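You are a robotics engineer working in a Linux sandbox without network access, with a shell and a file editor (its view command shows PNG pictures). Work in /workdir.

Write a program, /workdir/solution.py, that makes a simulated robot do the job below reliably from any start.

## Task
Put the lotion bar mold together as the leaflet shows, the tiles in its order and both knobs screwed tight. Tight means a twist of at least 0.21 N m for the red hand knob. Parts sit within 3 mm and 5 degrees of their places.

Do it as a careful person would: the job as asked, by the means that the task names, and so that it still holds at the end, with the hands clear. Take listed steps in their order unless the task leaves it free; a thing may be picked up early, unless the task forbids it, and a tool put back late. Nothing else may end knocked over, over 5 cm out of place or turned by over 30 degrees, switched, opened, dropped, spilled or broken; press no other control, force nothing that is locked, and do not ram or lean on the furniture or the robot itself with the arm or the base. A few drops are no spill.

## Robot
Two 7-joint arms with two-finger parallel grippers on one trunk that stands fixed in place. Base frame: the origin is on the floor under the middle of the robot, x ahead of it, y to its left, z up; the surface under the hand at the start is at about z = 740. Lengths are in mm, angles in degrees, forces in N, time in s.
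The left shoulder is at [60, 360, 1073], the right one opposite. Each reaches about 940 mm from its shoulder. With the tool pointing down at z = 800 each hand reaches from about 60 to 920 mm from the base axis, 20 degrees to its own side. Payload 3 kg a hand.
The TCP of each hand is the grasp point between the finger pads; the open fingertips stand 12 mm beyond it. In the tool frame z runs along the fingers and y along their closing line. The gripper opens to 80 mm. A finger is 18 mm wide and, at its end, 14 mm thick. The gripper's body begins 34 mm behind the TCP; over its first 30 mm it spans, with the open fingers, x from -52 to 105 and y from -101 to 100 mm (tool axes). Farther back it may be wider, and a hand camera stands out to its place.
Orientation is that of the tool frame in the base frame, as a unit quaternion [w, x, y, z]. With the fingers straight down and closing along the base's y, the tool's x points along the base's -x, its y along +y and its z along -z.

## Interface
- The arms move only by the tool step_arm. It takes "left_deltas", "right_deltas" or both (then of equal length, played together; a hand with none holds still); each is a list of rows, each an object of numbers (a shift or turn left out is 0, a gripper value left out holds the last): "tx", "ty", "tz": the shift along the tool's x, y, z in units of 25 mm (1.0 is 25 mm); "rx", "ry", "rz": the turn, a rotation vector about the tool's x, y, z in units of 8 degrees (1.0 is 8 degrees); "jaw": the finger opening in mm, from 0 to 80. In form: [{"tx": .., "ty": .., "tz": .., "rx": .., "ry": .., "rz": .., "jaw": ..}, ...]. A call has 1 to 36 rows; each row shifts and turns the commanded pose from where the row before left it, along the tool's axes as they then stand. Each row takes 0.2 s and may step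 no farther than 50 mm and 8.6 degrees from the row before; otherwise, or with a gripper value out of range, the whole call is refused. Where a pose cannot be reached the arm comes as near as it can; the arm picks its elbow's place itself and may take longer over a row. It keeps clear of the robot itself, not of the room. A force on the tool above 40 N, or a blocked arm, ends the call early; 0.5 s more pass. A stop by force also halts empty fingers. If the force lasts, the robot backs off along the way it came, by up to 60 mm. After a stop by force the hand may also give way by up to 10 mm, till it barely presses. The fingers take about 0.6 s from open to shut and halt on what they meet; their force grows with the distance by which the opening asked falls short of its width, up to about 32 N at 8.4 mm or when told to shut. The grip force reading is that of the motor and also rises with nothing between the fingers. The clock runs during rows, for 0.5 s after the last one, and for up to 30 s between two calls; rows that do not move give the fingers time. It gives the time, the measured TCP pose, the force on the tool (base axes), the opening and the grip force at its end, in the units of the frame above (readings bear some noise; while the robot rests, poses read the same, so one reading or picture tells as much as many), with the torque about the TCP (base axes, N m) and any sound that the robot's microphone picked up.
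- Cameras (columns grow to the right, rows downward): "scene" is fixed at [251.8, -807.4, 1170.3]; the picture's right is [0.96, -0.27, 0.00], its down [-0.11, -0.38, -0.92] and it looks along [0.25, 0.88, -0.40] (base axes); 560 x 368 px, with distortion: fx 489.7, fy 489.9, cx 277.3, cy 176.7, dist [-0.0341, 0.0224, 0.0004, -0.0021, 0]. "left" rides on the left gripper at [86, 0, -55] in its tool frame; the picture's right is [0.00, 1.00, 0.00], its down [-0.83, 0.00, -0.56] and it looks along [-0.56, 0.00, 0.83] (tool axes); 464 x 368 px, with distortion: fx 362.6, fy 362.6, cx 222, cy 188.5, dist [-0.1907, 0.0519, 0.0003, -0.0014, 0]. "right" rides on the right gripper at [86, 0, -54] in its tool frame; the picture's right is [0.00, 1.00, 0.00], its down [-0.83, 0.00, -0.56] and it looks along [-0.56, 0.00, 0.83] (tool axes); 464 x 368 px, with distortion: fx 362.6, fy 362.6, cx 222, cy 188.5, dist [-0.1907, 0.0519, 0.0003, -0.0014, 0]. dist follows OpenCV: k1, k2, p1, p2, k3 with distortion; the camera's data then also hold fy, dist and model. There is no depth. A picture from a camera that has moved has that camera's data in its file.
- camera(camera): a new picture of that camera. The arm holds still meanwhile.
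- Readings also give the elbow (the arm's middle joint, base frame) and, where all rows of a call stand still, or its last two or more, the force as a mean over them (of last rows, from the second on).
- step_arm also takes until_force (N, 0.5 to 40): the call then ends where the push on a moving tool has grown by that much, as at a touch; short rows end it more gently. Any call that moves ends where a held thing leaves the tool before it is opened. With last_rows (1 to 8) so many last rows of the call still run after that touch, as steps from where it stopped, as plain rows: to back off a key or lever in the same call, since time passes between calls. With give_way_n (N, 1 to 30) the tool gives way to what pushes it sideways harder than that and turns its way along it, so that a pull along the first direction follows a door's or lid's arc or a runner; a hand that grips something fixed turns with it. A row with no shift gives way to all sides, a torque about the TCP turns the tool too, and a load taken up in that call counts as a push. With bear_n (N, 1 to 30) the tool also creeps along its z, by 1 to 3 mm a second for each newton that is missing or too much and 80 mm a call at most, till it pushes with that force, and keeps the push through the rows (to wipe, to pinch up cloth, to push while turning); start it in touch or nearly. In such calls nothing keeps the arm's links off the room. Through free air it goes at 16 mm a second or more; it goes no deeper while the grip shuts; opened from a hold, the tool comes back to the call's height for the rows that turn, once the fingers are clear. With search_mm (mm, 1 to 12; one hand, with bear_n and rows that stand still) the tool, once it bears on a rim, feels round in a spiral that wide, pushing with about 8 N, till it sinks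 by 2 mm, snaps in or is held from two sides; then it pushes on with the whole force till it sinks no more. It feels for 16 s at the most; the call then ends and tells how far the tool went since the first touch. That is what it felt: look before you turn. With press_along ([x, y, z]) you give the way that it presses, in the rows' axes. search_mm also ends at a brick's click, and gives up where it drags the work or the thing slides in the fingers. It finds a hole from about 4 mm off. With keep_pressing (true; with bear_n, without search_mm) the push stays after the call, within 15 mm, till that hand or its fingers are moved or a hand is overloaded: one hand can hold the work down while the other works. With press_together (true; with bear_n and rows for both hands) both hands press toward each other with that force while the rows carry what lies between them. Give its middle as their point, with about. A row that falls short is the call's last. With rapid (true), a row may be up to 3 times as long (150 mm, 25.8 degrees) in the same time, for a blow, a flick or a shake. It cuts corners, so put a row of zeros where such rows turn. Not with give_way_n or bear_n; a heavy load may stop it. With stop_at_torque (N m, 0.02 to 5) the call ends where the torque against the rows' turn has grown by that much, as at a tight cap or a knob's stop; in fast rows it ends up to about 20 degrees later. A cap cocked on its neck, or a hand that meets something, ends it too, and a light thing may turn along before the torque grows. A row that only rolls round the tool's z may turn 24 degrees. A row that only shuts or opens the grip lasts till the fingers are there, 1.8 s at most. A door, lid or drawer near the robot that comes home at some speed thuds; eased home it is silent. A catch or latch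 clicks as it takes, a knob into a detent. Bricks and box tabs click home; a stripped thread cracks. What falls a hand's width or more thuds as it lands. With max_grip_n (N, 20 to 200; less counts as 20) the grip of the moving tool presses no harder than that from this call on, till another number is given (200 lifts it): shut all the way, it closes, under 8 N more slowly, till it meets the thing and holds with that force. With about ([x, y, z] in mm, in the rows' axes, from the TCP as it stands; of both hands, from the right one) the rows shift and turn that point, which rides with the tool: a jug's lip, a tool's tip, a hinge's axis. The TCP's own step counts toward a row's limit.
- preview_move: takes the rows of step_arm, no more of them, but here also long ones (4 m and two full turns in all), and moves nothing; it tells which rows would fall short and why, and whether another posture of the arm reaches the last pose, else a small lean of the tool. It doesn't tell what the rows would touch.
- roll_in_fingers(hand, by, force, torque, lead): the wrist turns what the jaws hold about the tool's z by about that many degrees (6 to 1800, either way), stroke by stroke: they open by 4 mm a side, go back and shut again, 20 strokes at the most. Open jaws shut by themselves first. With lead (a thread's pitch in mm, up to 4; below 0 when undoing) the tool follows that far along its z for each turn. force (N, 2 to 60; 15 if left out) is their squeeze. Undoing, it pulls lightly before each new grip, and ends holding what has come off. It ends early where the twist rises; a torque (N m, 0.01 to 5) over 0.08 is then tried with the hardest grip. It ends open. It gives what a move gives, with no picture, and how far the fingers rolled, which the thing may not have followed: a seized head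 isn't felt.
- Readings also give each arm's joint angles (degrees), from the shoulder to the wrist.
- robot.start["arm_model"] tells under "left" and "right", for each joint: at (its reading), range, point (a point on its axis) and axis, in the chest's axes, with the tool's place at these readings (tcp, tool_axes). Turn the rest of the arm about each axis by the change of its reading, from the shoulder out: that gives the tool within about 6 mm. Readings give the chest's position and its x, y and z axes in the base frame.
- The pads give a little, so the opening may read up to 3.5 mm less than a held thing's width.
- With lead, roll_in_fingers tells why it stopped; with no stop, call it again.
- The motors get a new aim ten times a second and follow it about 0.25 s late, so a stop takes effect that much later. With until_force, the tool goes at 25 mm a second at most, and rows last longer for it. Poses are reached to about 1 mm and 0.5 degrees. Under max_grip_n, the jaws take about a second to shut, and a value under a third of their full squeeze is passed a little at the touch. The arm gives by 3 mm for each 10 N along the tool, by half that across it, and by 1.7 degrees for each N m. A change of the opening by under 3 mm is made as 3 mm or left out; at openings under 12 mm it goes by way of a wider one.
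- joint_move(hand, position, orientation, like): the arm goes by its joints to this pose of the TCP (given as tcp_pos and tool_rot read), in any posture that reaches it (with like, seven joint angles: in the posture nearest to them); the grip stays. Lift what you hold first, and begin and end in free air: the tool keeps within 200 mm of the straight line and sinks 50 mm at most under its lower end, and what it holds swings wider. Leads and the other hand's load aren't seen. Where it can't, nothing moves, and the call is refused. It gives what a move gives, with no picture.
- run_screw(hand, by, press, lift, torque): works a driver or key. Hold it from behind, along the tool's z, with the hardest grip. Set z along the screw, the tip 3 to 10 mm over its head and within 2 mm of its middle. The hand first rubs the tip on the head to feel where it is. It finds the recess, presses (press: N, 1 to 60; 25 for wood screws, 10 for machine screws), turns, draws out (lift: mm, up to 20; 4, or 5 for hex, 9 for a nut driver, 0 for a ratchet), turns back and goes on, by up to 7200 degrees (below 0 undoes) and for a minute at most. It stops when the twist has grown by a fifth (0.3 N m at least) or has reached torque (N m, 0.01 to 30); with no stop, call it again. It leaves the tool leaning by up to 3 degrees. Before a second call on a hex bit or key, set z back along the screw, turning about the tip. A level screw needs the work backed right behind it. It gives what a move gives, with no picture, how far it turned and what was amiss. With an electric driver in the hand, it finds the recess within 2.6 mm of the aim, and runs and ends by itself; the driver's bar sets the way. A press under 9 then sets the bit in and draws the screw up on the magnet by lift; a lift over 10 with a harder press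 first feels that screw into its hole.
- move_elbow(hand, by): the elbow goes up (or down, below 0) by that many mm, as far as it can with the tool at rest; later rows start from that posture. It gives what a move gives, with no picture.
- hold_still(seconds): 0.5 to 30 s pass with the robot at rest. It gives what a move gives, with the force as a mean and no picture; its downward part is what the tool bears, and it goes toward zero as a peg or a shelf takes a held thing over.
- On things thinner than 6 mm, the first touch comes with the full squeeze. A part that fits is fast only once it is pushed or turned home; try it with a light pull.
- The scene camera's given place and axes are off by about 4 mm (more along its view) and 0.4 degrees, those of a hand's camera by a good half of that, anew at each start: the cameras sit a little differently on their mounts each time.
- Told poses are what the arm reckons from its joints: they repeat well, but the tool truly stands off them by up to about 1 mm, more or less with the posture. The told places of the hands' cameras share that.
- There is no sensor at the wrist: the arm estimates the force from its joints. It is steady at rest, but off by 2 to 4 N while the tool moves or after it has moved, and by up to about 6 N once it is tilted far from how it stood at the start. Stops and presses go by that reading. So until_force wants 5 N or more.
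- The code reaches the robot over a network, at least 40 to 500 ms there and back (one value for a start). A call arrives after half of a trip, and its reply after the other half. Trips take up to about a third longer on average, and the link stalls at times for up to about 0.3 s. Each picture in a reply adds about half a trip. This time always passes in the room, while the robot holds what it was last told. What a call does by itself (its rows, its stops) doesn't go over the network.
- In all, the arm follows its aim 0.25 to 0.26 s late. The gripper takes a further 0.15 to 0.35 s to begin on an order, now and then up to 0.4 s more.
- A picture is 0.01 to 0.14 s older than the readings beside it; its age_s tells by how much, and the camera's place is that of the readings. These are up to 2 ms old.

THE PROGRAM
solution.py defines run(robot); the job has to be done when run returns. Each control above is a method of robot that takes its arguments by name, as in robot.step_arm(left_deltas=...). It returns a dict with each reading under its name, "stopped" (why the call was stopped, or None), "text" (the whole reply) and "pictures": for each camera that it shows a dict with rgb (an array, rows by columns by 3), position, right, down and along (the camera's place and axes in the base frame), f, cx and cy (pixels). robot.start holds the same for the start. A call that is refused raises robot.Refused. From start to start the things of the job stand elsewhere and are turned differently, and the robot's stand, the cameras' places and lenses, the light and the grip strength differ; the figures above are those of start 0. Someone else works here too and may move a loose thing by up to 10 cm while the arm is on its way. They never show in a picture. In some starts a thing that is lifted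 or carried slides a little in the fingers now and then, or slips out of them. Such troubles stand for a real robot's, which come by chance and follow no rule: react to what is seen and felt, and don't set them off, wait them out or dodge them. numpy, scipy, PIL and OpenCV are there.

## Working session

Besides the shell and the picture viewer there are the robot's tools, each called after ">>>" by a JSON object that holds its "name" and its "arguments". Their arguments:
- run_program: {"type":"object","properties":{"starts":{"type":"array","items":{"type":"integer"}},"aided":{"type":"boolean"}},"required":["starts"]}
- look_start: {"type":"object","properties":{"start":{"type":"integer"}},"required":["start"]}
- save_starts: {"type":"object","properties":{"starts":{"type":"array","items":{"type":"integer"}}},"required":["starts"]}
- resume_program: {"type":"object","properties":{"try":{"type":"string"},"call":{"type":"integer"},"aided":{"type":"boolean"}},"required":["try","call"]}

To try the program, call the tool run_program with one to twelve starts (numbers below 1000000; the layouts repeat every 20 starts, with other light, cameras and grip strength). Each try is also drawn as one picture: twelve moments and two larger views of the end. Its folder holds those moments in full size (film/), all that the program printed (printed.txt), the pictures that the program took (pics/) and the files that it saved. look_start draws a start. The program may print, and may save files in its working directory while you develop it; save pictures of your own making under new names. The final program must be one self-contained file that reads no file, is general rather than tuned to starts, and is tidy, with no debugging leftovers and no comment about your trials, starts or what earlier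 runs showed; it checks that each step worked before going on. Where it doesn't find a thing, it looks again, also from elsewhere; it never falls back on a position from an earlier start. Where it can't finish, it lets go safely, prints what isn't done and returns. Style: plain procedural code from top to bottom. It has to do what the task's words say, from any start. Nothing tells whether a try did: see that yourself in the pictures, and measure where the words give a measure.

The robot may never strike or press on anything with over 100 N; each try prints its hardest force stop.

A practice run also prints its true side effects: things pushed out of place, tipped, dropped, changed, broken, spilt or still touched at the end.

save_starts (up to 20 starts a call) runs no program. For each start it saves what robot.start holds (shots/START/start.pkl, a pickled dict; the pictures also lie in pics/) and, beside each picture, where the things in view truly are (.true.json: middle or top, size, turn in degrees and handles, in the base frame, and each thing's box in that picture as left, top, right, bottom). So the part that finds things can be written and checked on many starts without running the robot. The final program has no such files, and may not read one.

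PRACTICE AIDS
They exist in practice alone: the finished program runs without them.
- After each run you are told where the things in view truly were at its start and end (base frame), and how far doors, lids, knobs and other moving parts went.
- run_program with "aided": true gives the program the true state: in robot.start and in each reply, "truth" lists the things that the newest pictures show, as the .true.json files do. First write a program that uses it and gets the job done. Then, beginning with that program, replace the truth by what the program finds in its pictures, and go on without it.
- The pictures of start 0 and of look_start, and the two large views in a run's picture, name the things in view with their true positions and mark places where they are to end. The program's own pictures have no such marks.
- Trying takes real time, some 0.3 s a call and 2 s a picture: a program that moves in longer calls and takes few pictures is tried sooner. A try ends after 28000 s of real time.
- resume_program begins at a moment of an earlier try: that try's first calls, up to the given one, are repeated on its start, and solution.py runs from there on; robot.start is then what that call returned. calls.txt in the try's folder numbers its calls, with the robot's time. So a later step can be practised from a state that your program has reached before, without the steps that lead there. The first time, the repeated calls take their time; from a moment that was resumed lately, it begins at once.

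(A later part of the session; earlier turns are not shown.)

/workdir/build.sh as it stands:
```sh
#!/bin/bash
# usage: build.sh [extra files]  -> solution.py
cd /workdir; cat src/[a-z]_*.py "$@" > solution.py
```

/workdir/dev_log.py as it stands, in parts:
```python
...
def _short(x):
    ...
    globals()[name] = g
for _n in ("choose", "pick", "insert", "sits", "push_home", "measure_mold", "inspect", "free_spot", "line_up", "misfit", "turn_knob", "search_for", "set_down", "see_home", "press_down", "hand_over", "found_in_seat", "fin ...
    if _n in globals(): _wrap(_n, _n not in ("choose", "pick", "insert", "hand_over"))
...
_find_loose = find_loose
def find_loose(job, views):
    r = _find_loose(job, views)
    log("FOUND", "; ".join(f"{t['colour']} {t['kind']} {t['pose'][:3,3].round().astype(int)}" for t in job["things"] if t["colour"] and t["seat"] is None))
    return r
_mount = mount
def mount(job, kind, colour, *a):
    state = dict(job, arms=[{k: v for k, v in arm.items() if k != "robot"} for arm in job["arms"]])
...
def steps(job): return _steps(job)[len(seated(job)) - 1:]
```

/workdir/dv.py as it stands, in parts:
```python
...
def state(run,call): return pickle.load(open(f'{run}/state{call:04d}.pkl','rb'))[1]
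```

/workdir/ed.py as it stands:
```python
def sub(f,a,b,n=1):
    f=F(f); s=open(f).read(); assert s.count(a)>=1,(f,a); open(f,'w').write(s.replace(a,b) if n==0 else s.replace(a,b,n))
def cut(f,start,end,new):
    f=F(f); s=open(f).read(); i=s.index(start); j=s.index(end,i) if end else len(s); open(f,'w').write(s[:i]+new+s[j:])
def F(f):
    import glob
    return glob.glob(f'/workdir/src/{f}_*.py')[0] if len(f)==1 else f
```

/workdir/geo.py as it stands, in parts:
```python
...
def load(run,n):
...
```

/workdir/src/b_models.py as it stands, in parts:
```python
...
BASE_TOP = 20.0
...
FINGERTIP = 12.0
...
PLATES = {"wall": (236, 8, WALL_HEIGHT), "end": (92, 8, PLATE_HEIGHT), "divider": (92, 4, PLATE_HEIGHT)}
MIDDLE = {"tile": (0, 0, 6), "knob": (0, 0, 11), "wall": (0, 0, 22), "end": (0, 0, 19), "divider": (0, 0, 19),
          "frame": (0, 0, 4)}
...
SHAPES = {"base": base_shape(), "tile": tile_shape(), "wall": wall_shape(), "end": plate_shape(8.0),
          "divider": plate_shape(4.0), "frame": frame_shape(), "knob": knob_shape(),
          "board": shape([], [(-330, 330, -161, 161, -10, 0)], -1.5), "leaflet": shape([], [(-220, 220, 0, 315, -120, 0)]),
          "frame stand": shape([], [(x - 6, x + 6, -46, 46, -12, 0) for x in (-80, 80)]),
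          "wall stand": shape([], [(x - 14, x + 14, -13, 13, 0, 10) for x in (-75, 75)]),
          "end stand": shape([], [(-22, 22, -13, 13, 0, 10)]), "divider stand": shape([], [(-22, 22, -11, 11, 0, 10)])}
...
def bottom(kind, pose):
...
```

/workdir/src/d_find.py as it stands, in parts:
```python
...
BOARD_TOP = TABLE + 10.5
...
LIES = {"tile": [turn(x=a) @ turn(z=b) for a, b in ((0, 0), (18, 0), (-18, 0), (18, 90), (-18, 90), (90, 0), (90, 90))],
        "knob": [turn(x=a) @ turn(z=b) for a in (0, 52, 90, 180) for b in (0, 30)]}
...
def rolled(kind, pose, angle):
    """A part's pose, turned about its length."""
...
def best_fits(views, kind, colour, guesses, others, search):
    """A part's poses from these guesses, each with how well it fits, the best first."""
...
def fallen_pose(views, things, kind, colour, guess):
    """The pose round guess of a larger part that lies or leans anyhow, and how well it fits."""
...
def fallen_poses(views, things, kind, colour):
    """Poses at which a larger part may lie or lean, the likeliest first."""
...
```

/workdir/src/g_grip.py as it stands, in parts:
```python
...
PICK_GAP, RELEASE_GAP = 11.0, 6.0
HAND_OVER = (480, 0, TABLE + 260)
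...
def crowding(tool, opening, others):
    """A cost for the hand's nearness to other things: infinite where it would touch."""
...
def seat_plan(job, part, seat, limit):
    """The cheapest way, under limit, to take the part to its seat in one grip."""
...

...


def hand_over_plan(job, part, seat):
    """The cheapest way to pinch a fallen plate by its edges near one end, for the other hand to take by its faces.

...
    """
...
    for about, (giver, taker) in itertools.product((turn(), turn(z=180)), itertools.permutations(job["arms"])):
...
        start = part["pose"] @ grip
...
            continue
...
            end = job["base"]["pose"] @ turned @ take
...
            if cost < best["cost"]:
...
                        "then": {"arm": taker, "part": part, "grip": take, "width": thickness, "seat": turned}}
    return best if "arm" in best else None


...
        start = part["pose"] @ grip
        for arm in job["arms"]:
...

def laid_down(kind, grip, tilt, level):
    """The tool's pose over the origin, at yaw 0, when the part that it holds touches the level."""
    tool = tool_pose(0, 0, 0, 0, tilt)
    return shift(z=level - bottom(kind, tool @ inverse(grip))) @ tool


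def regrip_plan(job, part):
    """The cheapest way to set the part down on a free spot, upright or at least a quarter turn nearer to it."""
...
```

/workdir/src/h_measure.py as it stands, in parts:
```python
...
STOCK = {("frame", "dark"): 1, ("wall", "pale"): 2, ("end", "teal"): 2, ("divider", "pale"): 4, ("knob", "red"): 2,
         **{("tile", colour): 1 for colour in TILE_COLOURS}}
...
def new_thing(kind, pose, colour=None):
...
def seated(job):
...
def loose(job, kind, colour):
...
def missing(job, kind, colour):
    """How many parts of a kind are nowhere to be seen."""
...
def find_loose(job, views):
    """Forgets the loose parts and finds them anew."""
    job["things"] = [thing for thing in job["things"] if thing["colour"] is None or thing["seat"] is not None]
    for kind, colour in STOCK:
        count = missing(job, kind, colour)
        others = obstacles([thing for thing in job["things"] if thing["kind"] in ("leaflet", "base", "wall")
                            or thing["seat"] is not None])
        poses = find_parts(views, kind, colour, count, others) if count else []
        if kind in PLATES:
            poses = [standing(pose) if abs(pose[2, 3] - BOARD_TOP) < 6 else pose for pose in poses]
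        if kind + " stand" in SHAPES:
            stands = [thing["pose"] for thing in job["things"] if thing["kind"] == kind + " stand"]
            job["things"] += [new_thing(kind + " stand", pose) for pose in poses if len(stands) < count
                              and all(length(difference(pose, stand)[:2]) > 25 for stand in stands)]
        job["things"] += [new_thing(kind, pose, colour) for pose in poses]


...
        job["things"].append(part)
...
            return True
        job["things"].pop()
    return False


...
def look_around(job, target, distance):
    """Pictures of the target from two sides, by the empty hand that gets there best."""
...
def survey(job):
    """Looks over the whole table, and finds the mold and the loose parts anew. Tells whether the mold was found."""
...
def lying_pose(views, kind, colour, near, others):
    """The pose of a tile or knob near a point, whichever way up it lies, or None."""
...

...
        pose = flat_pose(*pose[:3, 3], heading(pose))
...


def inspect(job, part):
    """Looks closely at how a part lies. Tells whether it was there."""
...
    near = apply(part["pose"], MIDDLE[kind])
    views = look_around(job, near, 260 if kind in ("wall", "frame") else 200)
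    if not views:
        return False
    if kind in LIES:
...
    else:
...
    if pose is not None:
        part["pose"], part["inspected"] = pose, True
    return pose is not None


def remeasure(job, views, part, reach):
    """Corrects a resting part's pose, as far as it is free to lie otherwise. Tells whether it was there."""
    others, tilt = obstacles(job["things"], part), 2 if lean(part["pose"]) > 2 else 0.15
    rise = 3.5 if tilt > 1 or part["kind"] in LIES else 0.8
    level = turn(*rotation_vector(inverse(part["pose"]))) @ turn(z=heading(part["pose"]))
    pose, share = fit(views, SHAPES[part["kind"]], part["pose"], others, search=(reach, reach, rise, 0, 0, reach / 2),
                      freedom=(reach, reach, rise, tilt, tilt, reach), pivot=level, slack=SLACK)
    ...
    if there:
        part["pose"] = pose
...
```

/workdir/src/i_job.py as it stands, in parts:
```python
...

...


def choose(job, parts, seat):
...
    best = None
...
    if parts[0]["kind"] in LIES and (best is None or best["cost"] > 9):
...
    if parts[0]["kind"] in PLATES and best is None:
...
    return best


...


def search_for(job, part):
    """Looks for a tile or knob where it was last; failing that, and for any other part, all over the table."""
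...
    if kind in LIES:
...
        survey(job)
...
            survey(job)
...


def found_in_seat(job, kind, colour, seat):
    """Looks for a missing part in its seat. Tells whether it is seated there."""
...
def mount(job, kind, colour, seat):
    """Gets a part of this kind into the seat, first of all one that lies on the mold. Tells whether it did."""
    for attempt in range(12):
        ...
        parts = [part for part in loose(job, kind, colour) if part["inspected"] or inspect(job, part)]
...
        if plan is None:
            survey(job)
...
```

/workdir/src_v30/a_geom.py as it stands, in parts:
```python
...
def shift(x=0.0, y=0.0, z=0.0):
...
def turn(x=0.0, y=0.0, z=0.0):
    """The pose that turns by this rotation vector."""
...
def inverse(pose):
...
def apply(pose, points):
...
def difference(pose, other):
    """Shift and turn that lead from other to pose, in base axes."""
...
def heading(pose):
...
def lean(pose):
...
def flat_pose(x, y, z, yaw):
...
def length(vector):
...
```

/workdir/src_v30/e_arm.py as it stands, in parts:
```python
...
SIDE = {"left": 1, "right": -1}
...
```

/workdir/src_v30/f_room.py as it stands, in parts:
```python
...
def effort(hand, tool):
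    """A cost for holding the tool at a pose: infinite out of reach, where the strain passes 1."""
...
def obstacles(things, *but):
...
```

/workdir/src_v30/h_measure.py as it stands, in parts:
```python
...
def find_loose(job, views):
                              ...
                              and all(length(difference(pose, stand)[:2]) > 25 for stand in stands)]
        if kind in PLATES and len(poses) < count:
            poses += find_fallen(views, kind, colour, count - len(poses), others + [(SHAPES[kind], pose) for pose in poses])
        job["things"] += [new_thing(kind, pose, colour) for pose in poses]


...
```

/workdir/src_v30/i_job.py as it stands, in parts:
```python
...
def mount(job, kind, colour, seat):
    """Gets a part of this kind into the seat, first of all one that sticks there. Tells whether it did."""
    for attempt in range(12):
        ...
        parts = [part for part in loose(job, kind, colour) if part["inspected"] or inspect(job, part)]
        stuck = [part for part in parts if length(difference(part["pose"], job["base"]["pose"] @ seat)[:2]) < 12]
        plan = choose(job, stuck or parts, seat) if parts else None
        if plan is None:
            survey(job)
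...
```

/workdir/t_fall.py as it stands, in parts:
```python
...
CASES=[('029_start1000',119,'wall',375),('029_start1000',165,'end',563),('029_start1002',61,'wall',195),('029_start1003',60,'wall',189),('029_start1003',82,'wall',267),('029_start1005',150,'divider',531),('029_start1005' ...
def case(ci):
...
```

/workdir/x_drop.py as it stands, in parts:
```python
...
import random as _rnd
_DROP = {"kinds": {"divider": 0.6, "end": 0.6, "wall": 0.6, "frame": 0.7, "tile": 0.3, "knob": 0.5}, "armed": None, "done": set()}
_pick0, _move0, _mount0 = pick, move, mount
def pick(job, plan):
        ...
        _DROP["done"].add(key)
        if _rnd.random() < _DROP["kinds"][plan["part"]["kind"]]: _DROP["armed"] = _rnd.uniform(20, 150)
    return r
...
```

```bash
cd /workdir && python - <<'E'
from ed import *
sub('h','''        if kind in PLATES and len(poses) < count:
            poses += find_fallen(views, kind, colour, count - len(poses), others + [(SHAPES[kind], pose) for pose in poses])
        job["things"] += [new_thing(kind, pose, colour) for pose in poses]
''','''        job["things"] += [new_thing(kind, pose, colour) for pose in poses]


def find_fallen(job, views, kind, colour):
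    """Looks closely at the places where a larger part may lie or lean. Tells whether it was at one of them."""
    for pose in fallen_poses(views, job["things"], kind, colour):
        part = new_thing(kind, pose, colour)
        job["things"].append(part)
        if inspect(job, part):
            return True
        job["things"].pop()
    return False
''')
sub('h','''    find_loose(job, views)
    return there
''','''    find_loose(job, views)
    for kind, colour in STOCK:
        while kind not in LIES and missing(job, kind, colour) and find_fallen(job, views, kind, colour):
            pass
    return there
''')
cut('h','def inspect','def remeasure','''def resting_pose(views, things, kind, colour, guess):
    """The pose of a larger part near guess, whichever way it stands, lies or leans, or None."""
    pose, share = best_fits(views, kind, colour, [guess], obstacles(things), (4, 4, 4, 4, 0, 0))[0]
    if share < 0.75 or lean(pose) > 4:
        pose, share = fallen_pose(views, things, kind, colour, guess)
    if kind == "frame" and lean(pose) > 90:
        pose = rolled(kind, pose, 180)
    if lean(pose) < 3:
        pose = flat_pose(*pose[:3, 3], heading(pose))
    return pose if share > 0.55 else None


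def inspect(job, part):
    """Looks closely at how a part lies. Tells whether it was there."""
    kind, rest = part["kind"], [thing for thing in job["things"] if thing is not part]
    near = apply(part["pose"], MIDDLE[kind])
    views = look_around(job, near, 260 if kind in ("wall", "frame") else 200)
    if not views:
        return False
    if kind in LIES:
        pose = lying_pose(views, kind, part["colour"], near, obstacles(rest))
    else:
        pose = resting_pose(views, rest, kind, part["colour"], part["pose"])
    if pose is not None:
        part["pose"], part["inspected"] = pose, True
    return pose is not None


''')
cut('g','def hand_over_plan','def laid_down','''def edge_grip(part, about, along, askew=0.0, tilt=0.0, back=0.0):
    """The grip across a fallen plate's edges; askew and tilt lean the fingers from its normal toward the vertical."""
    (_, thickness, height), up = PLATES[part["kind"]], (part["pose"] @ about)[2, :3]
    square = about @ shift(along, 0, height / 2) @ turn(x=90 * np.sign(up[1]))
    x, y, z = -(part["pose"] @ square)[2, :3]
    roll, pitch = -askew * np.arctan2(y, z), tilt * np.arcsin(x)
    depth = height / 2 * abs(np.sin(roll)) + thickness / 2 * np.cos(roll) - 0.3 - back
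    return square @ turn(x=np.degrees(roll)) @ turn(y=np.degrees(pitch)) @ shift(z=depth - FINGERTIP), abs(np.degrees(roll))


def hand_over_plan(job, part, seat):
    """The cheapest way to pinch a fallen plate by its edges near one end, for the other hand to take by its faces.

    Each hand can hold a plate upright by only one of its ends.
    """
    (_, thickness, height), others, best = PLATES[part["kind"]], obstacles(job["things"], part), {"cost": np.inf}
    for about, (giver, taker) in itertools.product((turn(), turn(z=180)), itertools.permutations(job["arms"])):
        grip, take = edge_grip(part, about, 40)[0], about @ shift(-8, 0, height - 6) @ turn(y=-30) @ turn(x=180)
        start = part["pose"] @ grip
        if np.sign((part["pose"] @ about)[2, 1]) == SIDE[giver["hand"]] or lean(start) < 150:
            continue
        first = effort(giver["hand"], start) + crowding(start, height + PICK_GAP, others) + part["trouble"][giver["hand"]]
        for turned in (seat, seat @ turn(z=180)):
            end = job["base"]["pose"] @ turned @ take
            cost = first + effort(taker["hand"], end) + crowding(end, thickness + RELEASE_GAP, others)
            if cost < best["cost"]:
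                best = {"cost": cost, "arm": giver, "part": part, "grip": grip, "width": height,
                        "shown": flat_pose(*HAND_OVER, 180) @ about @ grip,
                        "then": {"arm": taker, "part": part, "grip": take, "width": thickness, "seat": turned}}
    return best if "arm" in best else None


def clearing_plan(job, part):
    """The cheapest way to pinch a fallen plate by its edges anyhow, to lay it flat on a free spot."""
    (size, _, height), others, best = PLATES[part["kind"]], obstacles(job["things"], part), {"cost": np.inf}
    for about, along, askew, tilt, back in itertools.product((turn(), turn(z=180)), (0, -18, 18, 40, -40, size / 2 - 25),
                                                             (0, 0.5, 1), (0, 1), (0, 1.5)):
        grip, angle = edge_grip(part, about, along, askew, tilt, back)
        start = part["pose"] @ grip
        for arm in job["arms"]:
            cost = (15 + (angle / 15) ** 2 + (180 - lean(start)) / 10 + abs(along) / 30 + 2 * back
                    + effort(arm["hand"], start) + part["trouble"][arm["hand"]])
            if cost < best["cost"]:
                cost += crowding(start, height + PICK_GAP, others)
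            if cost < best["cost"]:
                best = {"cost": cost, "arm": arm, "part": part, "grip": grip, "width": height, "seat": None, "tilt": 0.0}
    return best if "arm" in best else None


''')
cut('i','def choose','def found_in_seat','''def cheapest(plans):
    return min(filter(None, plans), key=lambda plan: plan["cost"], default=None)


def choose(job, parts, seat):
    """The best plan for one of the parts: straight to the seat, else by way of a free spot or of the other hand."""
    best = None
    for part in sorted(parts, key=lambda part: length(difference(part["pose"], job["base"]["pose"] @ seat)[:2])):
        best = seat_plan(job, part, seat, best["cost"] - 1 if best else 25) or best
    if parts[0]["kind"] in LIES and (best is None or best["cost"] > 9):
        other = cheapest(regrip_plan(job, part) for part in parts)
        best = other if other and (best is None or other["cost"] + 6 < best["cost"]) else best
    if parts[0]["kind"] in PLATES and best is None:
        fallen = [part for part in parts if lean(part["pose"]) > 15]
        best = cheapest([hand_over_plan(job, part, seat) for part in fallen] + [clearing_plan(job, part) for part in fallen])
    return best


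def on_mold(job, part):
    """Tells whether a part lies on or over the base."""
    points = apply(inverse(job["base"]["pose"]) @ part["pose"], SHAPES[part["kind"]]["inner"])
    return ((np.abs(points[:, :2]) < (150, 45)).all(1) & (points[:, 2] > BASE_TOP)).any()


def search_for(job, part):
    """Looks for a tile or knob where it was last; failing that, and for any other part, all over the table."""
    kind, colour = part["kind"], part["colour"]
    if kind in LIES:
        part["pose"] = shift(z=BOARD_TOP - bottom(kind, part["pose"])) @ part["pose"]
    if kind not in LIES or not inspect(job, part):
        survey(job)
        if missing(job, kind, colour):
            survey(job)
        for other in loose(job, kind, colour):
            other["inspected"] &= length(difference(other["pose"], part["pose"])[:2]) > 30


''')
sub('i','''        stuck = [part for part in parts if length(difference(part["pose"], job["base"]["pose"] @ seat)[:2]) < 12]
        plan = choose(job, stuck or parts, seat) if parts else None
''','''        plan = choose(job, [part for part in parts if on_mold(job, part)] or parts, seat) if parts else None
''')
sub('i','first of all one that sticks there','first of all one that lies on the mold')
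E
cat > t_rescue.py <<'E'
import sys
args=sys.argv[1:]; sys.argv=sys.argv[:1]
from t_fall import *
exec(open('dev_log.py').read().split('def _short')[1].split('def _wrap')[0].join(['def _short','']))
for ci in map(int,args):
    run,views,things,kind,colour=case(ci); job=state(run,CASES[ci][3]); job['things']=things
    job['base']=next(t for t in things if t['kind']=='base'); job['board']=next(t for t in things if t['kind']=='board')
    part=new_thing(kind,pickle.load(open(f'tmp/fall{ci}.pkl','rb')),colour); things.append(part)
    seat=steps(job)[len(seated(job))-1][3]
    t=time.time()
    print(ci,_short(part),on_mold(job,part)); 
    for f in (lambda:seat_plan(job,part,seat,25),lambda:hand_over_plan(job,part,seat),lambda:clearing_plan(job,part)):
        p=f(); print('   ',_short(dict(p,seat=p.get('seat')))[_short(part).__len__()+5:]+f" toollean {lean(part['pose']@p['grip']):.0f}" if p else None,round(time.time()-t,1))
E
export OMP_NUM_THREADS=1 OPENBLAS_NUM_THREADS=1; (python t_rescue.py 0 1 2 3 4 5 > tmp/o1.txt 2>&1 & python t_rescue.py 6 8 9 10 11 12 > tmp/o2.txt 2>&1; wait); cat tmp/o1.txt tmp/o2.txt
```

```text
0 pale wall <[423.9 -53.8 769. ] h90.1 l88.5> False
    None 0.0
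    None 0.0
    None 0.7
1 teal end <[ 627.  -295.5  768.7] h96.0 l112.5> False
    None 0.0
    None 0.0
     right cost 21.0 grip <[-40.    1.2  18.5] h180.0 l67.5> w38.0 tilt 0.0 seat None toollean 179 0.5
2 pale wall <[445.5  88.5 752.3] h90.2 l26.5> False
    None 2.4
    None 2.4
     left cost 33.8 grip <[ 0.  -4.1 13.8] h0.1 l153.5> w44.0 tilt 0.0 seat None toollean 180 2.5
3 pale wall <[459.6  33.4 760.1] h81.3 l93.2> False
    None 0.0
     right cost 0.9 grip <[-40.   -8.3  22. ] h180.0 l90.0> w44.0 tilt None seat None toollean 174 0.0
     left cost 15.2 grip <[ 0.7 -7.  21.6] h5.6 l86.8> w44.0 tilt 0.0 seat None toollean 180 0.1
4 pale wall <[442.4  39.5 747.8] h86.8 l90.5> False
    None 0.0
    None 0.0
    None 0.6
5 pale divider <[ 518.1 -160.4  765. ] h102.1 l90.8> False
    None 0.0
    None 0.0
     right cost 16.5 grip <[15.7  9.8 18.9] h-167.0 l89.2> w38.0 tilt 0.0 seat None toollean 180 0.4
6 pale divider <[555.7 282.5 752.7] h30.5 l90.9> False
    None 0.0
    None 0.0
     left cost 17.2 grip <[ 0.1 10.  18.8] h179.6 l89.1> w38.0 tilt 0.0 seat None toollean 180 0.2
8 pale wall <[551.7 138.9 779. ] h90.3 l107.5> False
    None 0.0
    None 0.0
    None 0.6
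9 pale wall <[554.1 142.6 755.8] h90.0 l55.4> False
    None 0.0
    None 0.0
     left cost 20.6 grip <[ 0.   2.9 20. ] h-0.2 l124.6> w44.0 tilt 0.0 seat None toollean 180 0.2
10 teal end <[550.8   7.3 800.9] h21.1 l84.9> True
    None 0.0
    None 0.0
     left cost 16.6 grip <[15.9 -6.1 19.6] h-18.8 l95.1> w38.0 tilt 0.0 seat None toollean 180 0.3
11 pale divider <[ 445.7 -118.9  762.7] h84.0 l88.9> False
    None 0.0
    None 0.0
     left cost 16.9 grip <[38.2  9.8 19.2] h10.2 l91.1> w38.0 tilt 0.0 seat None toollean 180 0.3
12 pale divider <[ 446.7 -229.4  764.7] h66.2 l94.8> False
    None 0.0
     right cost 1.9 grip <[-40.  -10.3  19. ] h180.0 l90.0> w38.0 tilt None seat None toollean 170 0.0
     right cost 16.1 grip <[ -1.6 -10.2  19. ] h171.1 l90.0> w38.0 tilt 0.0 seat None toollean 175 0.2
```

```bash
cd /workdir && python - <<'E'
from ed import *
sub('x_drop.py','{"divider": 0.6, "end": 0.6, "wall": 0.6, "frame": 0.7, "tile": 0.3, "knob": 0.5}','{"divider": 0.3, "end": 0.4, "wall": 0.4, "frame": 0.5, "tile": 0.0, "knob": 0.2}')
sub('x_drop.py','_rnd.uniform(20, 150)','_rnd.uniform(10, 140) if _rnd.random() < 0.75 else _rnd.uniform(140, 310)')
sub('dev_log.py','"found_in_seat", "find_mold")','"found_in_seat", "find_mold", "find_fallen", "fallen_pose")')
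E
./build.sh dev_log.py x_drop.py && python -c "import solution" && rm -f log.txt fits.pkl && cat ev.py | head -50
```

```text
"""ev.py RUNDIR...: one line per mount, only those with something unusual (-a: all)"""
import sys,re
every='-a' in sys.argv
for run in [a for a in sys.argv[1:] if a[0]!='-']:
    print('==',run, open(run+'/printed.txt').read().strip()[-200:])
    cur=['start']; odd=False; press=''; out=[]
    def flush():
        if odd or every:
            s=' '.join(cur); print('  ',s if len(s)<700 else s[:700]+'...')
    for l in open(run+'/log.txt'):
        m=re.match(r'\[(\d+) (\d+)s\]\s+(.*)',l); 
        if not m: continue
        c,t,r=m.groups(); r=re.sub(' +',' ',r)
        if r.startswith('MOUNT'): flush(); cur=[f'[{c}]',r[6:]+':']; odd=False; picks=0
        elif r.startswith('CHOOSE'):
            m=re.search(r'(left|right) cost (\S+) grip <.*? l(\S+)> w(\S+) tilt (\S+)',r)
            cur.append(f"plan({m[1][0]} c{m[2]} t{180-float(m[3]):.0f} w{m[4]}{'' if m[5]=='None' else ' REGRIP'})" if m else 'NOPLAN'); odd|=not m or m[5]!='None'
        elif r.startswith('look'): view=r.split()[1]
        elif r.startswith('PICK') and 'held' not in r: cur.append(f"PICK-{r.split()[2]}@{c}v{view}"); odd=True
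        elif r.startswith('PUSH_HOME'): x=float(r.split('-> ')[1].split()[0]); cur.append(f'push{x:.0f}'); odd|=abs(x)>2.5 and 'knob' not in cur[1]
        elif r.startswith('LINE_UP') and 'None' in r.split('->')[1]: cur.append(f'LOST@{c}v{view}'); odd=True
        elif r.startswith('PRESS_DOWN'): cur.append(f'PRESSDOWN@{c}'); odd=True
        elif r.startswith('SET_DOWN'): cur.append(f'setdown@{c}')
        elif r.startswith('SITS') and 'False' in r: cur.append(f'NOTSIT@{c}v{view}'); odd=True
        elif r.startswith(('INSPECT','MEASURE_MOLD')) and 'False' in r: cur.append(f'{r.split()[0]}-no@{c}v{view}'); odd=True
        elif r.startswith('FOUND'): cur.append(f'survey@{c}v{view}({r.count(";")+1})'); odd|=cur[0]!='start' or r.count(';')!=15
        elif r.startswith('TURN_KNOB'): cur.append('T' if 'True' in r else 't'); odd=True
        elif r.startswith('EVENT'): cur.append(r[6:40]+f'@{c}v{view}'); odd|='bear' not in r
        elif r.startswith('REPLY'):
            m=re.search(r'hardest press.*?(\d+ N)()',r)
            if m and m[0]!=press: press=m[0]; cur.append(f'PRESS({m[1]},{m[2]})@{c}'); odd=True
            r=re.sub(r'hardest press.*?so far: \d+ N','',r); r=re.sub(r'^REPLY \w+ \{.*?\}','',r); r=re.sub(r'fingers rolled.*','',r).strip(' |/')
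            if 'since the first touch' in r: r=''
            r=re.sub(r'stopped in row (\d+).*the held thing left the tool.*',r'SLIP\1',r)
            if r and 'by as much' not in r and 'stops so far' not in r[:14]:
                r=re.sub(r'hand out of reach.*?\(row \d+: (.*?)( \(1 is|;).*',r'REACH \1',r)[:70]
                if not cur[-1].startswith('{'+r): cur.append('{'+r+'}@'+c)
                odd=True
    flush()
```

>>> {"name": "run_program", "arguments": {"starts": [1008,1009,1010,1011,1012,1013,1014,1015], "aided": true}}

```text
start 1008: the program ran to its end; ended at 2013 s after 1008 calls; force stops 0; side effects: none; picture: runs/031_start1008/film.png
truly, at the start (base frame, mm): mold base middle [511.0, 90.0, 790.0], turned -90.0 degrees; honeycomb tile middle [487.0, 309.0, 756.0], turned -70.0 degrees; flower tile middle [641.0, 431.0, 753.0], turned 111.0 degrees; leaf tile middle [570.0, 315.0, 756.0], turned -13.0 degrees; star tile middle [402.0, 414.0, 756.0], turned 40.0 degrees; stripe tile middle [522.0, 478.0, 746.0], turned -68.0 degrees; long mold wall middle [373.0, 90.0, 772.0], turned -90.0 degrees; long mold wall middle [419.0, 90.0, 772.0], turned -90.0 degrees; mold end middle [621.0, -155.0, 769.0], turned 0.0 degrees; mold divider middle [578.0, -155.0, 769.0], turned 0.0 degrees; mold divider middle [535.0, -155.0, 769.0], turned 0.0 degrees; mold divider middle [492.0, -155.0, 769.0], turned 0.0 degrees; mold divider middle [449.0, -155.0, 769.0], turned 0.0 degrees; mold end middle [406.0, -155.0, 769.0], turned 0.0 degrees; clamp frame middle [625.0, 90.0, 766.0], turned -90.0 degrees; red hand knob middle [405.0, 265.0, 760.0], turned 162.0 degrees
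truly, at the end (base frame, mm): mold base middle [500.0, 90.0, 790.0], turned -93.0 degrees; honeycomb tile middle [503.0, 170.0, 776.0], turned -92.0 degrees; flower tile middle [502.0, 130.0, 776.0], turned 87.0 degrees; leaf tile middle [500.0, 90.0, 776.0], turned -93.0 degrees; star tile middle [498.0, 50.0, 776.0], turned -92.0 degrees; stripe tile middle [496.0, 10.0, 776.0], turned -93.0 degrees; long mold wall middle [468.0, 91.0, 786.0], turned -93.0 degrees; long mold wall middle [532.0, 89.0, 786.0], turned -93.0 degrees; mold end middle [496.0, -12.0, 789.0], turned 87.0 degrees; mold divider middle [503.0, 150.0, 789.0], turned 88.0 degrees; mold divider middle [499.0, 70.0, 789.0], turned 88.0 degrees; mold divider middle [501.0, 110.0, 789.0], turned 88.0 degrees; mold divider middle [497.0, 30.0, 789.0], turned -93.0 degrees; mold end middle [505.0, 192.0, 789.0], turned 87.0 degrees; clamp frame middle [500.0, 90.0, 812.0], turned -93.0 degrees; red hand knob middle [494.0, -43.0, 826.0], turned 112.0 degrees
The mold is put together and both knobs are tight.

start 1009: the program ran to its end; ended at 2321 s after 1103 calls; force stops 0; side effects: none; picture: runs/031_start1009/film.png
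truly, at the start (base frame, mm): mold base middle [513.0, 14.0, 790.0], turned -88.0 degrees; honeycomb tile middle [517.0, 205.0, 756.0], turned -170.0 degrees; flower tile middle [452.0, 284.0, 756.0], turned -99.0 degrees; leaf tile middle [639.0, 211.0, 756.0], turned 107.0 degrees; star tile middle [447.0, 422.0, 746.0], turned 176.0 degrees; stripe tile middle [547.0, 437.0, 746.0], turned -34.0 degrees; long mold wall middle [376.0, 9.0, 772.0], turned -88.0 degrees; long mold wall middle [422.0, 10.0, 772.0], turned -88.0 degrees; mold end middle [633.0, -227.0, 769.0], turned 2.0 degrees; mold divider middle [590.0, -229.0, 769.0], turned 2.0 degrees; mold divider middle [547.0, -230.0, 769.0], turned 2.0 degrees; mold divider middle [504.0, -232.0, 769.0], turned 2.0 degrees; mold divider middle [461.0, -233.0, 769.0], turned 2.0 degrees; mold end middle [418.0, -235.0, 769.0], turned 2.0 degrees; clamp frame middle [627.0, 18.0, 766.0], turned -88.0 degrees; red hand knob middle [431.0, 221.0, 760.0], turned -88.0 degrees
truly, at the end (base frame, mm): mold base middle [514.0, 14.0, 790.0], turned -88.0 degrees; honeycomb tile middle [511.0, 93.0, 776.0], turned 92.0 degrees; flower tile middle [512.0, 54.0, 776.0], turned -88.0 degrees; leaf tile middle [514.0, 13.0, 776.0], turned 92.0 degrees; star tile middle [515.0, -27.0, 776.0], turned 92.0 degrees; stripe tile middle [517.0, -66.0, 776.0], turned -88.0 degrees; long mold wall middle [482.0, 13.0, 786.0], turned -88.0 degrees; long mold wall middle [546.0, 15.0, 786.0], turned -88.0 degrees; mold end middle [517.0, -88.0, 789.0], turned -88.0 degrees; mold divider middle [514.0, 34.0, 789.0], turned -88.0 degrees; mold divider middle [510.0, -157.0, 765.0], turned 92.0 degrees; mold divider middle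 [530.0, -217.0, 761.0], turned 2.0 degrees; mold divider middle [511.0, 74.0, 789.0], turned -88.0 degrees; mold end middle [510.0, 116.0, 789.0], turned -88.0 degrees; clamp frame middle [627.0, 18.0, 766.0], turned -88.0 degrees; red hand knob middle [431.0, 221.0, 760.0], turned -88.0 degrees
Not done: still to be fitted and screwed down: divider, divider, clamp frame, knob, knob.

start 1010: the program ran to its end; ended at 1531 s after 975 calls; force stops 0; side effects: none; picture: runs/031_start1010/film.png
truly, at the start (base frame, mm): mold base middle [564.0, -16.0, 790.0], turned -88.0 degrees; honeycomb tile middle [569.0, 197.0, 756.0], turned 136.0 degrees; flower tile middle [560.0, 283.0, 756.0], turned 27.0 degrees; leaf tile middle [646.0, 197.0, 756.0], turned -88.0 degrees; star tile middle [629.0, 383.0, 746.0], turned 105.0 degrees; stripe tile middle [488.0, 313.0, 756.0], turned -169.0 degrees; long mold wall middle [426.0, -22.0, 772.0], turned -88.0 degrees; long mold wall middle [472.0, -20.0, 772.0], turned -88.0 degrees; mold end middle [684.0, -256.0, 769.0], turned 2.0 degrees; mold divider middle [641.0, -258.0, 769.0], turned 2.0 degrees; mold divider middle [598.0, -260.0, 769.0], turned 2.0 degrees; mold divider middle [555.0, -262.0, 769.0], turned 2.0 degrees; mold divider middle [512.0, -263.0, 769.0], turned 2.0 degrees; mold end middle [469.0, -265.0, 769.0], turned 2.0 degrees; clamp frame middle [678.0, -11.0, 766.0], turned -88.0 degrees; red hand knob middle [481.0, 191.0, 760.0], turned -88.0 degrees
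truly, at the end (base frame, mm): mold base middle [564.0, -16.0, 790.0], turned -88.0 degrees; honeycomb tile middle [561.0, 64.0, 776.0], turned 93.0 degrees; flower tile middle [563.0, 24.0, 776.0], turned -88.0 degrees; leaf tile middle [564.0, -16.0, 776.0], turned -88.0 degrees; star tile middle [566.0, -56.0, 776.0], turned 93.0 degrees; stripe tile middle [568.0, -96.0, 776.0], turned 92.0 degrees; long mold wall middle [532.0, -18.0, 786.0], turned -88.0 degrees; long mold wall middle [597.0, -15.0, 786.0], turned -88.0 degrees; mold end middle [560.0, 86.0, 789.0], turned -87.0 degrees; mold divider middle [641.0, -258.0, 769.0], turned 2.0 degrees; mold divider middle [598.0, -260.0, 769.0], turned 2.0 degrees; mold divider middle [555.0, -262.0, 769.0], turned 2.0 degrees; mold divider middle [512.0, -263.0, 769.0], turned 2.0 degrees; mold end middle [450.0, -243.0, 769.0], turned 165.0 degrees; clamp frame middle [678.0, -11.0, 766.0], turned -88.0 degrees; red hand knob middle [481.0, 191.0, 760.0], turned -88.0 degrees
Not done: still to be fitted and screwed down: end, divider, divider, divider, divider, clamp frame, knob, knob.

start 1011: the program ran to its end; ended at 1562 s after 770 calls; force stops 1, the hardest at 40 N; side effects: none; picture: runs/031_start1011/film.png
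truly, at the start (base frame, mm): mold base middle [516.0, -48.0, 790.0], turned -89.0 degrees; honeycomb tile middle [504.0, 161.0, 756.0], turned -89.0 degrees; flower tile middle [559.0, 274.0, 756.0], turned 177.0 degrees; leaf tile middle [636.0, 177.0, 756.0], turned 99.0 degrees; star tile middle [549.0, 354.0, 746.0], turned 90.0 degrees; stripe tile middle [456.0, 263.0, 756.0], turned 48.0 degrees; long mold wall middle [378.0, -50.0, 772.0], turned -89.0 degrees; long mold wall middle [424.0, -49.0, 772.0], turned -89.0 degrees; mold end middle [629.0, -292.0, 769.0], turned 1.0 degrees; mold divider middle [586.0, -293.0, 769.0], turned 1.0 degrees; mold divider middle [543.0, -293.0, 769.0], turned 1.0 degrees; mold divider middle [500.0, -294.0, 769.0], turned 1.0 degrees; mold divider middle [457.0, -294.0, 769.0], turned 1.0 degrees; mold end middle [414.0, -295.0, 769.0], turned 1.0 degrees; clamp frame middle [630.0, -47.0, 766.0], turned -89.0 degrees; red hand knob middle [439.0, 161.0, 760.0], turned -89.0 degrees
truly, at the end (base frame, mm): mold base middle [510.0, -51.0, 790.0], turned -91.0 degrees; honeycomb tile middle [511.0, 29.0, 776.0], turned -91.0 degrees; flower tile middle [511.0, -12.0, 776.0], turned 89.0 degrees; leaf tile middle [510.0, -51.0, 776.0], turned 89.0 degrees; star tile middle [509.0, -92.0, 776.0], turned 89.0 degrees; stripe tile middle [509.0, -131.0, 776.0], turned 89.0 degrees; long mold wall middle [478.0, -51.0, 786.0], turned -91.0 degrees; long mold wall middle [542.0, -52.0, 786.0], turned -91.0 degrees; mold end middle [508.0, -153.0, 789.0], turned -91.0 degrees; mold divider middle [509.0, -111.0, 789.0], turned -91.0 degrees; mold divider middle [510.0, -31.0, 789.0], turned -91.0 degrees; mold divider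 middle [511.0, 9.0, 789.0], turned -91.0 degrees; mold divider middle [510.0, -71.0, 789.0], turned -91.0 degrees; mold end middle [512.0, 51.0, 789.0], turned -91.0 degrees; clamp frame middle [510.0, -52.0, 812.0], turned -91.0 degrees; red hand knob middle [512.0, 82.0, 826.0], turned -114.0 degrees
The mold is put together and both knobs are tight.

start 1012: the program ran to its end; ended at 1860 s after 773 calls; force stops 0; side effects: none; picture: runs/031_start1012/film.png
truly, at the start (base frame, mm): mold base middle [506.0, 26.0, 790.0], turned -89.0 degrees; honeycomb tile middle [567.0, 236.0, 756.0], turned -172.0 degrees; flower tile middle [544.0, 415.0, 746.0], turned -94.0 degrees; leaf tile middle [635.0, 231.0, 756.0], turned -26.0 degrees; star tile middle [391.0, 309.0, 756.0], turned -89.0 degrees; stripe tile middle [583.0, 313.0, 756.0], turned 146.0 degrees; long mold wall middle [368.0, 24.0, 772.0], turned -89.0 degrees; long mold wall middle [414.0, 24.0, 772.0], turned -89.0 degrees; mold end middle [621.0, -217.0, 769.0], turned 1.0 degrees; mold divider middle [578.0, -218.0, 769.0], turned 1.0 degrees; mold divider middle [535.0, -218.0, 769.0], turned 1.0 degrees; mold divider middle [492.0, -219.0, 769.0], turned 1.0 degrees; mold divider middle [449.0, -220.0, 769.0], turned 1.0 degrees; mold end middle [406.0, -221.0, 769.0], turned 1.0 degrees; clamp frame middle [620.0, 28.0, 766.0], turned -89.0 degrees; red hand knob middle [427.0, 235.0, 760.0], turned -89.0 degrees
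truly, at the end (base frame, mm): mold base middle [501.0, 26.0, 790.0], turned -90.0 degrees; honeycomb tile middle [501.0, 106.0, 776.0], turned 90.0 degrees; flower tile middle [501.0, 65.0, 776.0], turned -90.0 degrees; leaf tile middle [501.0, 26.0, 776.0], turned -90.0 degrees; star tile middle [502.0, -14.0, 776.0], turned -90.0 degrees; stripe tile middle [502.0, -54.0, 776.0], turned 90.0 degrees; long mold wall middle [469.0, 25.0, 786.0], turned -90.0 degrees; long mold wall middle [533.0, 26.0, 786.0], turned -90.0 degrees; mold end middle [502.0, -77.0, 789.0], turned -90.0 degrees; mold divider middle [501.0, -34.0, 789.0], turned -90.0 degrees; mold divider middle [501.0, 45.0, 789.0], turned -90.0 degrees; mold divider middle [501.0, 86.0, 789.0], turned -90.0 degrees; mold divider middle [501.0, 5.0, 789.0], turned -90.0 degrees; mold end middle [501.0, 128.0, 789.0], turned -90.0 degrees; clamp frame middle [502.0, 26.0, 812.0], turned -90.0 degrees; red hand knob middle [502.0, -107.0, 826.0], turned -170.0 degrees
The mold is put together and both knobs are tight.

start 1013: the program ran to its end; ended at 1349 s after 602 calls; force stops 0; side effects: none; picture: runs/031_start1013/film.png
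truly, at the start (base frame, mm): mold base middle [503.0, -13.0, 790.0], turned -90.0 degrees; honeycomb tile middle [528.0, 193.0, 756.0], turned -4.0 degrees; flower tile middle [401.0, 274.0, 756.0], turned 68.0 degrees; leaf tile middle [619.0, 197.0, 756.0], turned 176.0 degrees; star tile middle [376.0, 389.0, 746.0], turned 64.0 degrees; stripe tile middle [507.0, 308.0, 756.0], turned 26.0 degrees; long mold wall middle [365.0, -12.0, 772.0], turned -90.0 degrees; long mold wall middle [411.0, -12.0, 772.0], turned -90.0 degrees; mold end middle [612.0, -258.0, 769.0], turned 0.0 degrees; mold divider middle [569.0, -258.0, 769.0], turned 0.0 degrees; mold divider middle [526.0, -258.0, 769.0], turned 0.0 degrees; mold divider middle [483.0, -257.0, 769.0], turned 0.0 degrees; mold divider middle [440.0, -257.0, 769.0], turned 0.0 degrees; mold end middle [397.0, -257.0, 769.0], turned 0.0 degrees; clamp frame middle [617.0, -13.0, 766.0], turned -90.0 degrees; red hand knob middle [429.0, 198.0, 760.0], turned -90.0 degrees
truly, at the end (base frame, mm): mold base middle [500.0, -14.0, 790.0], turned -91.0 degrees; honeycomb tile middle [501.0, 66.0, 776.0], turned -91.0 degrees; flower tile middle [500.0, 26.0, 776.0], turned 89.0 degrees; leaf tile middle [500.0, -14.0, 776.0], turned 89.0 degrees; star tile middle [499.0, -54.0, 776.0], turned 89.0 degrees; stripe tile middle [499.0, -94.0, 776.0], turned -91.0 degrees; long mold wall middle [467.0, -14.0, 786.0], turned -91.0 degrees; long mold wall middle [531.0, -15.0, 786.0], turned -91.0 degrees; mold end middle [499.0, -116.0, 789.0], turned -91.0 degrees; mold divider middle [499.0, -74.0, 789.0], turned -91.0 degrees; mold divider middle [500.0, 6.0, 789.0], turned -91.0 degrees; mold divider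 middle [500.0, 46.0, 789.0], turned -90.0 degrees; mold divider middle [499.0, -35.0, 789.0], turned -90.0 degrees; mold end middle [501.0, 87.0, 789.0], turned -90.0 degrees; clamp frame middle [501.0, -14.0, 812.0], turned -91.0 degrees; red hand knob middle [498.0, -147.0, 826.0], turned -150.0 degrees
The mold is put together and both knobs are tight.

start 1014: the program ran to its end; ended at 1542 s after 973 calls; force stops 0; side effects: none; picture: runs/031_start1014/film.png
truly, at the start (base frame, mm): mold base middle [575.0, 115.0, 790.0], turned -90.0 degrees; honeycomb tile middle [596.0, 314.0, 756.0], turned -46.0 degrees; flower tile middle [687.0, 406.0, 756.0], turned 30.0 degrees; leaf tile middle [676.0, 301.0, 756.0], turned 74.0 degrees; star tile middle [591.0, 391.0, 756.0], turned 51.0 degrees; stripe tile middle [608.0, 495.0, 746.0], turned -169.0 degrees; long mold wall middle [437.0, 116.0, 772.0], turned -90.0 degrees; long mold wall middle [483.0, 116.0, 772.0], turned -90.0 degrees; mold end middle [683.0, -131.0, 769.0], turned 0.0 degrees; mold divider middle [640.0, -131.0, 769.0], turned 0.0 degrees; mold divider middle [597.0, -130.0, 769.0], turned 0.0 degrees; mold divider middle [554.0, -130.0, 769.0], turned 0.0 degrees; mold divider middle [511.0, -130.0, 769.0], turned 0.0 degrees; mold end middle [468.0, -129.0, 769.0], turned 0.0 degrees; clamp frame middle [689.0, 114.0, 766.0], turned -90.0 degrees; red hand knob middle [481.0, 270.0, 760.0], turned 102.0 degrees
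truly, at the end (base frame, mm): mold base middle [572.0, 114.0, 790.0], turned -92.0 degrees; honeycomb tile middle [574.0, 194.0, 776.0], turned -92.0 degrees; flower tile middle [573.0, 154.0, 776.0], turned -92.0 degrees; leaf tile middle [572.0, 114.0, 776.0], turned 88.0 degrees; star tile middle [570.0, 74.0, 776.0], turned 88.0 degrees; long mold wall middle [539.0, 114.0, 786.0], turned -92.0 degrees; long mold wall middle [603.0, 113.0, 786.0], turned -92.0 degrees; mold end middle [568.0, 12.0, 789.0], turned -92.0 degrees; mold divider middle [570.0, 54.0, 789.0], turned -92.0 degrees; mold divider middle [572.0, 133.0, 789.0], turned 89.0 degrees; mold divider middle [573.0, 173.0, 789.0], turned 89.0 degrees; mold divider middle [570.0, 93.0, 789.0], turned 89.0 degrees; mold end middle [574.0, 215.0, 789.0], turned 88.0 degrees; clamp frame middle [678.0, 114.0, 766.0], turned -97.0 degrees; red hand knob middle [481.0, 270.0, 760.0], turned 102.0 degrees; red hand knob middle [420.0, 330.0, 760.0], turned 180.0 degrees
Not done: still to be fitted and screwed down: clamp frame, knob, knob.

start 1015: the program ran to its end; ended at 1584 s after 869 calls; force stops 0; side effects: none; picture: runs/031_start1015/film.png
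truly, at the start (base frame, mm): mold base middle [561.0, -10.0, 790.0], turned -90.0 degrees; honeycomb tile middle [551.0, 200.0, 756.0], turned -90.0 degrees; flower tile middle [625.0, 330.0, 754.0], turned 15.0 degrees; leaf tile middle [627.0, 223.0, 756.0], turned -172.0 degrees; star tile middle [541.0, 380.0, 746.0], turned -66.0 degrees; stripe tile middle [697.0, 268.0, 756.0], turned 158.0 degrees; long mold wall middle [423.0, -10.0, 772.0], turned -90.0 degrees; long mold wall middle [469.0, -10.0, 772.0], turned -90.0 degrees; mold end middle [671.0, -255.0, 769.0], turned 0.0 degrees; mold divider middle [628.0, -255.0, 769.0], turned 0.0 degrees; mold divider middle [585.0, -255.0, 769.0], turned 0.0 degrees; mold divider middle [542.0, -255.0, 769.0], turned 0.0 degrees; mold divider middle [499.0, -255.0, 769.0], turned 0.0 degrees; mold end middle [456.0, -255.0, 769.0], turned 0.0 degrees; clamp frame middle [675.0, -10.0, 766.0], turned -90.0 degrees; red hand knob middle [473.0, 182.0, 760.0], turned 87.0 degrees
truly, at the end (base frame, mm): mold base middle [563.0, -10.0, 790.0], turned -90.0 degrees; honeycomb tile middle [563.0, 70.0, 776.0], turned -90.0 degrees; flower tile middle [563.0, 30.0, 776.0], turned -90.0 degrees; leaf tile middle [563.0, -10.0, 776.0], turned 90.0 degrees; star tile middle [563.0, -50.0, 776.0], turned -90.0 degrees; stripe tile middle [563.0, -90.0, 776.0], turned -90.0 degrees; long mold wall middle [491.0, -11.0, 763.0], turned -90.0 degrees; long mold wall middle [595.0, -10.0, 786.0], turned -90.0 degrees; mold end middle [671.0, -255.0, 769.0], turned 0.0 degrees; mold divider middle [628.0, -255.0, 769.0], turned 0.0 degrees; mold divider middle [585.0, -255.0, 769.0], turned 0.0 degrees; mold divider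 middle [542.0, -255.0, 769.0], turned 0.0 degrees; mold divider middle [499.0, -255.0, 769.0], turned 0.0 degrees; mold end middle [456.0, -255.0, 769.0], turned 0.0 degrees; clamp frame middle [675.0, -10.0, 766.0], turned -90.0 degrees; red hand knob middle [473.0, 182.0, 760.0], turned 87.0 degrees
Not done: still to be fitted and screwed down: wall, end, end, divider, divider, divider, divider, clamp frame, knob, knob.
```

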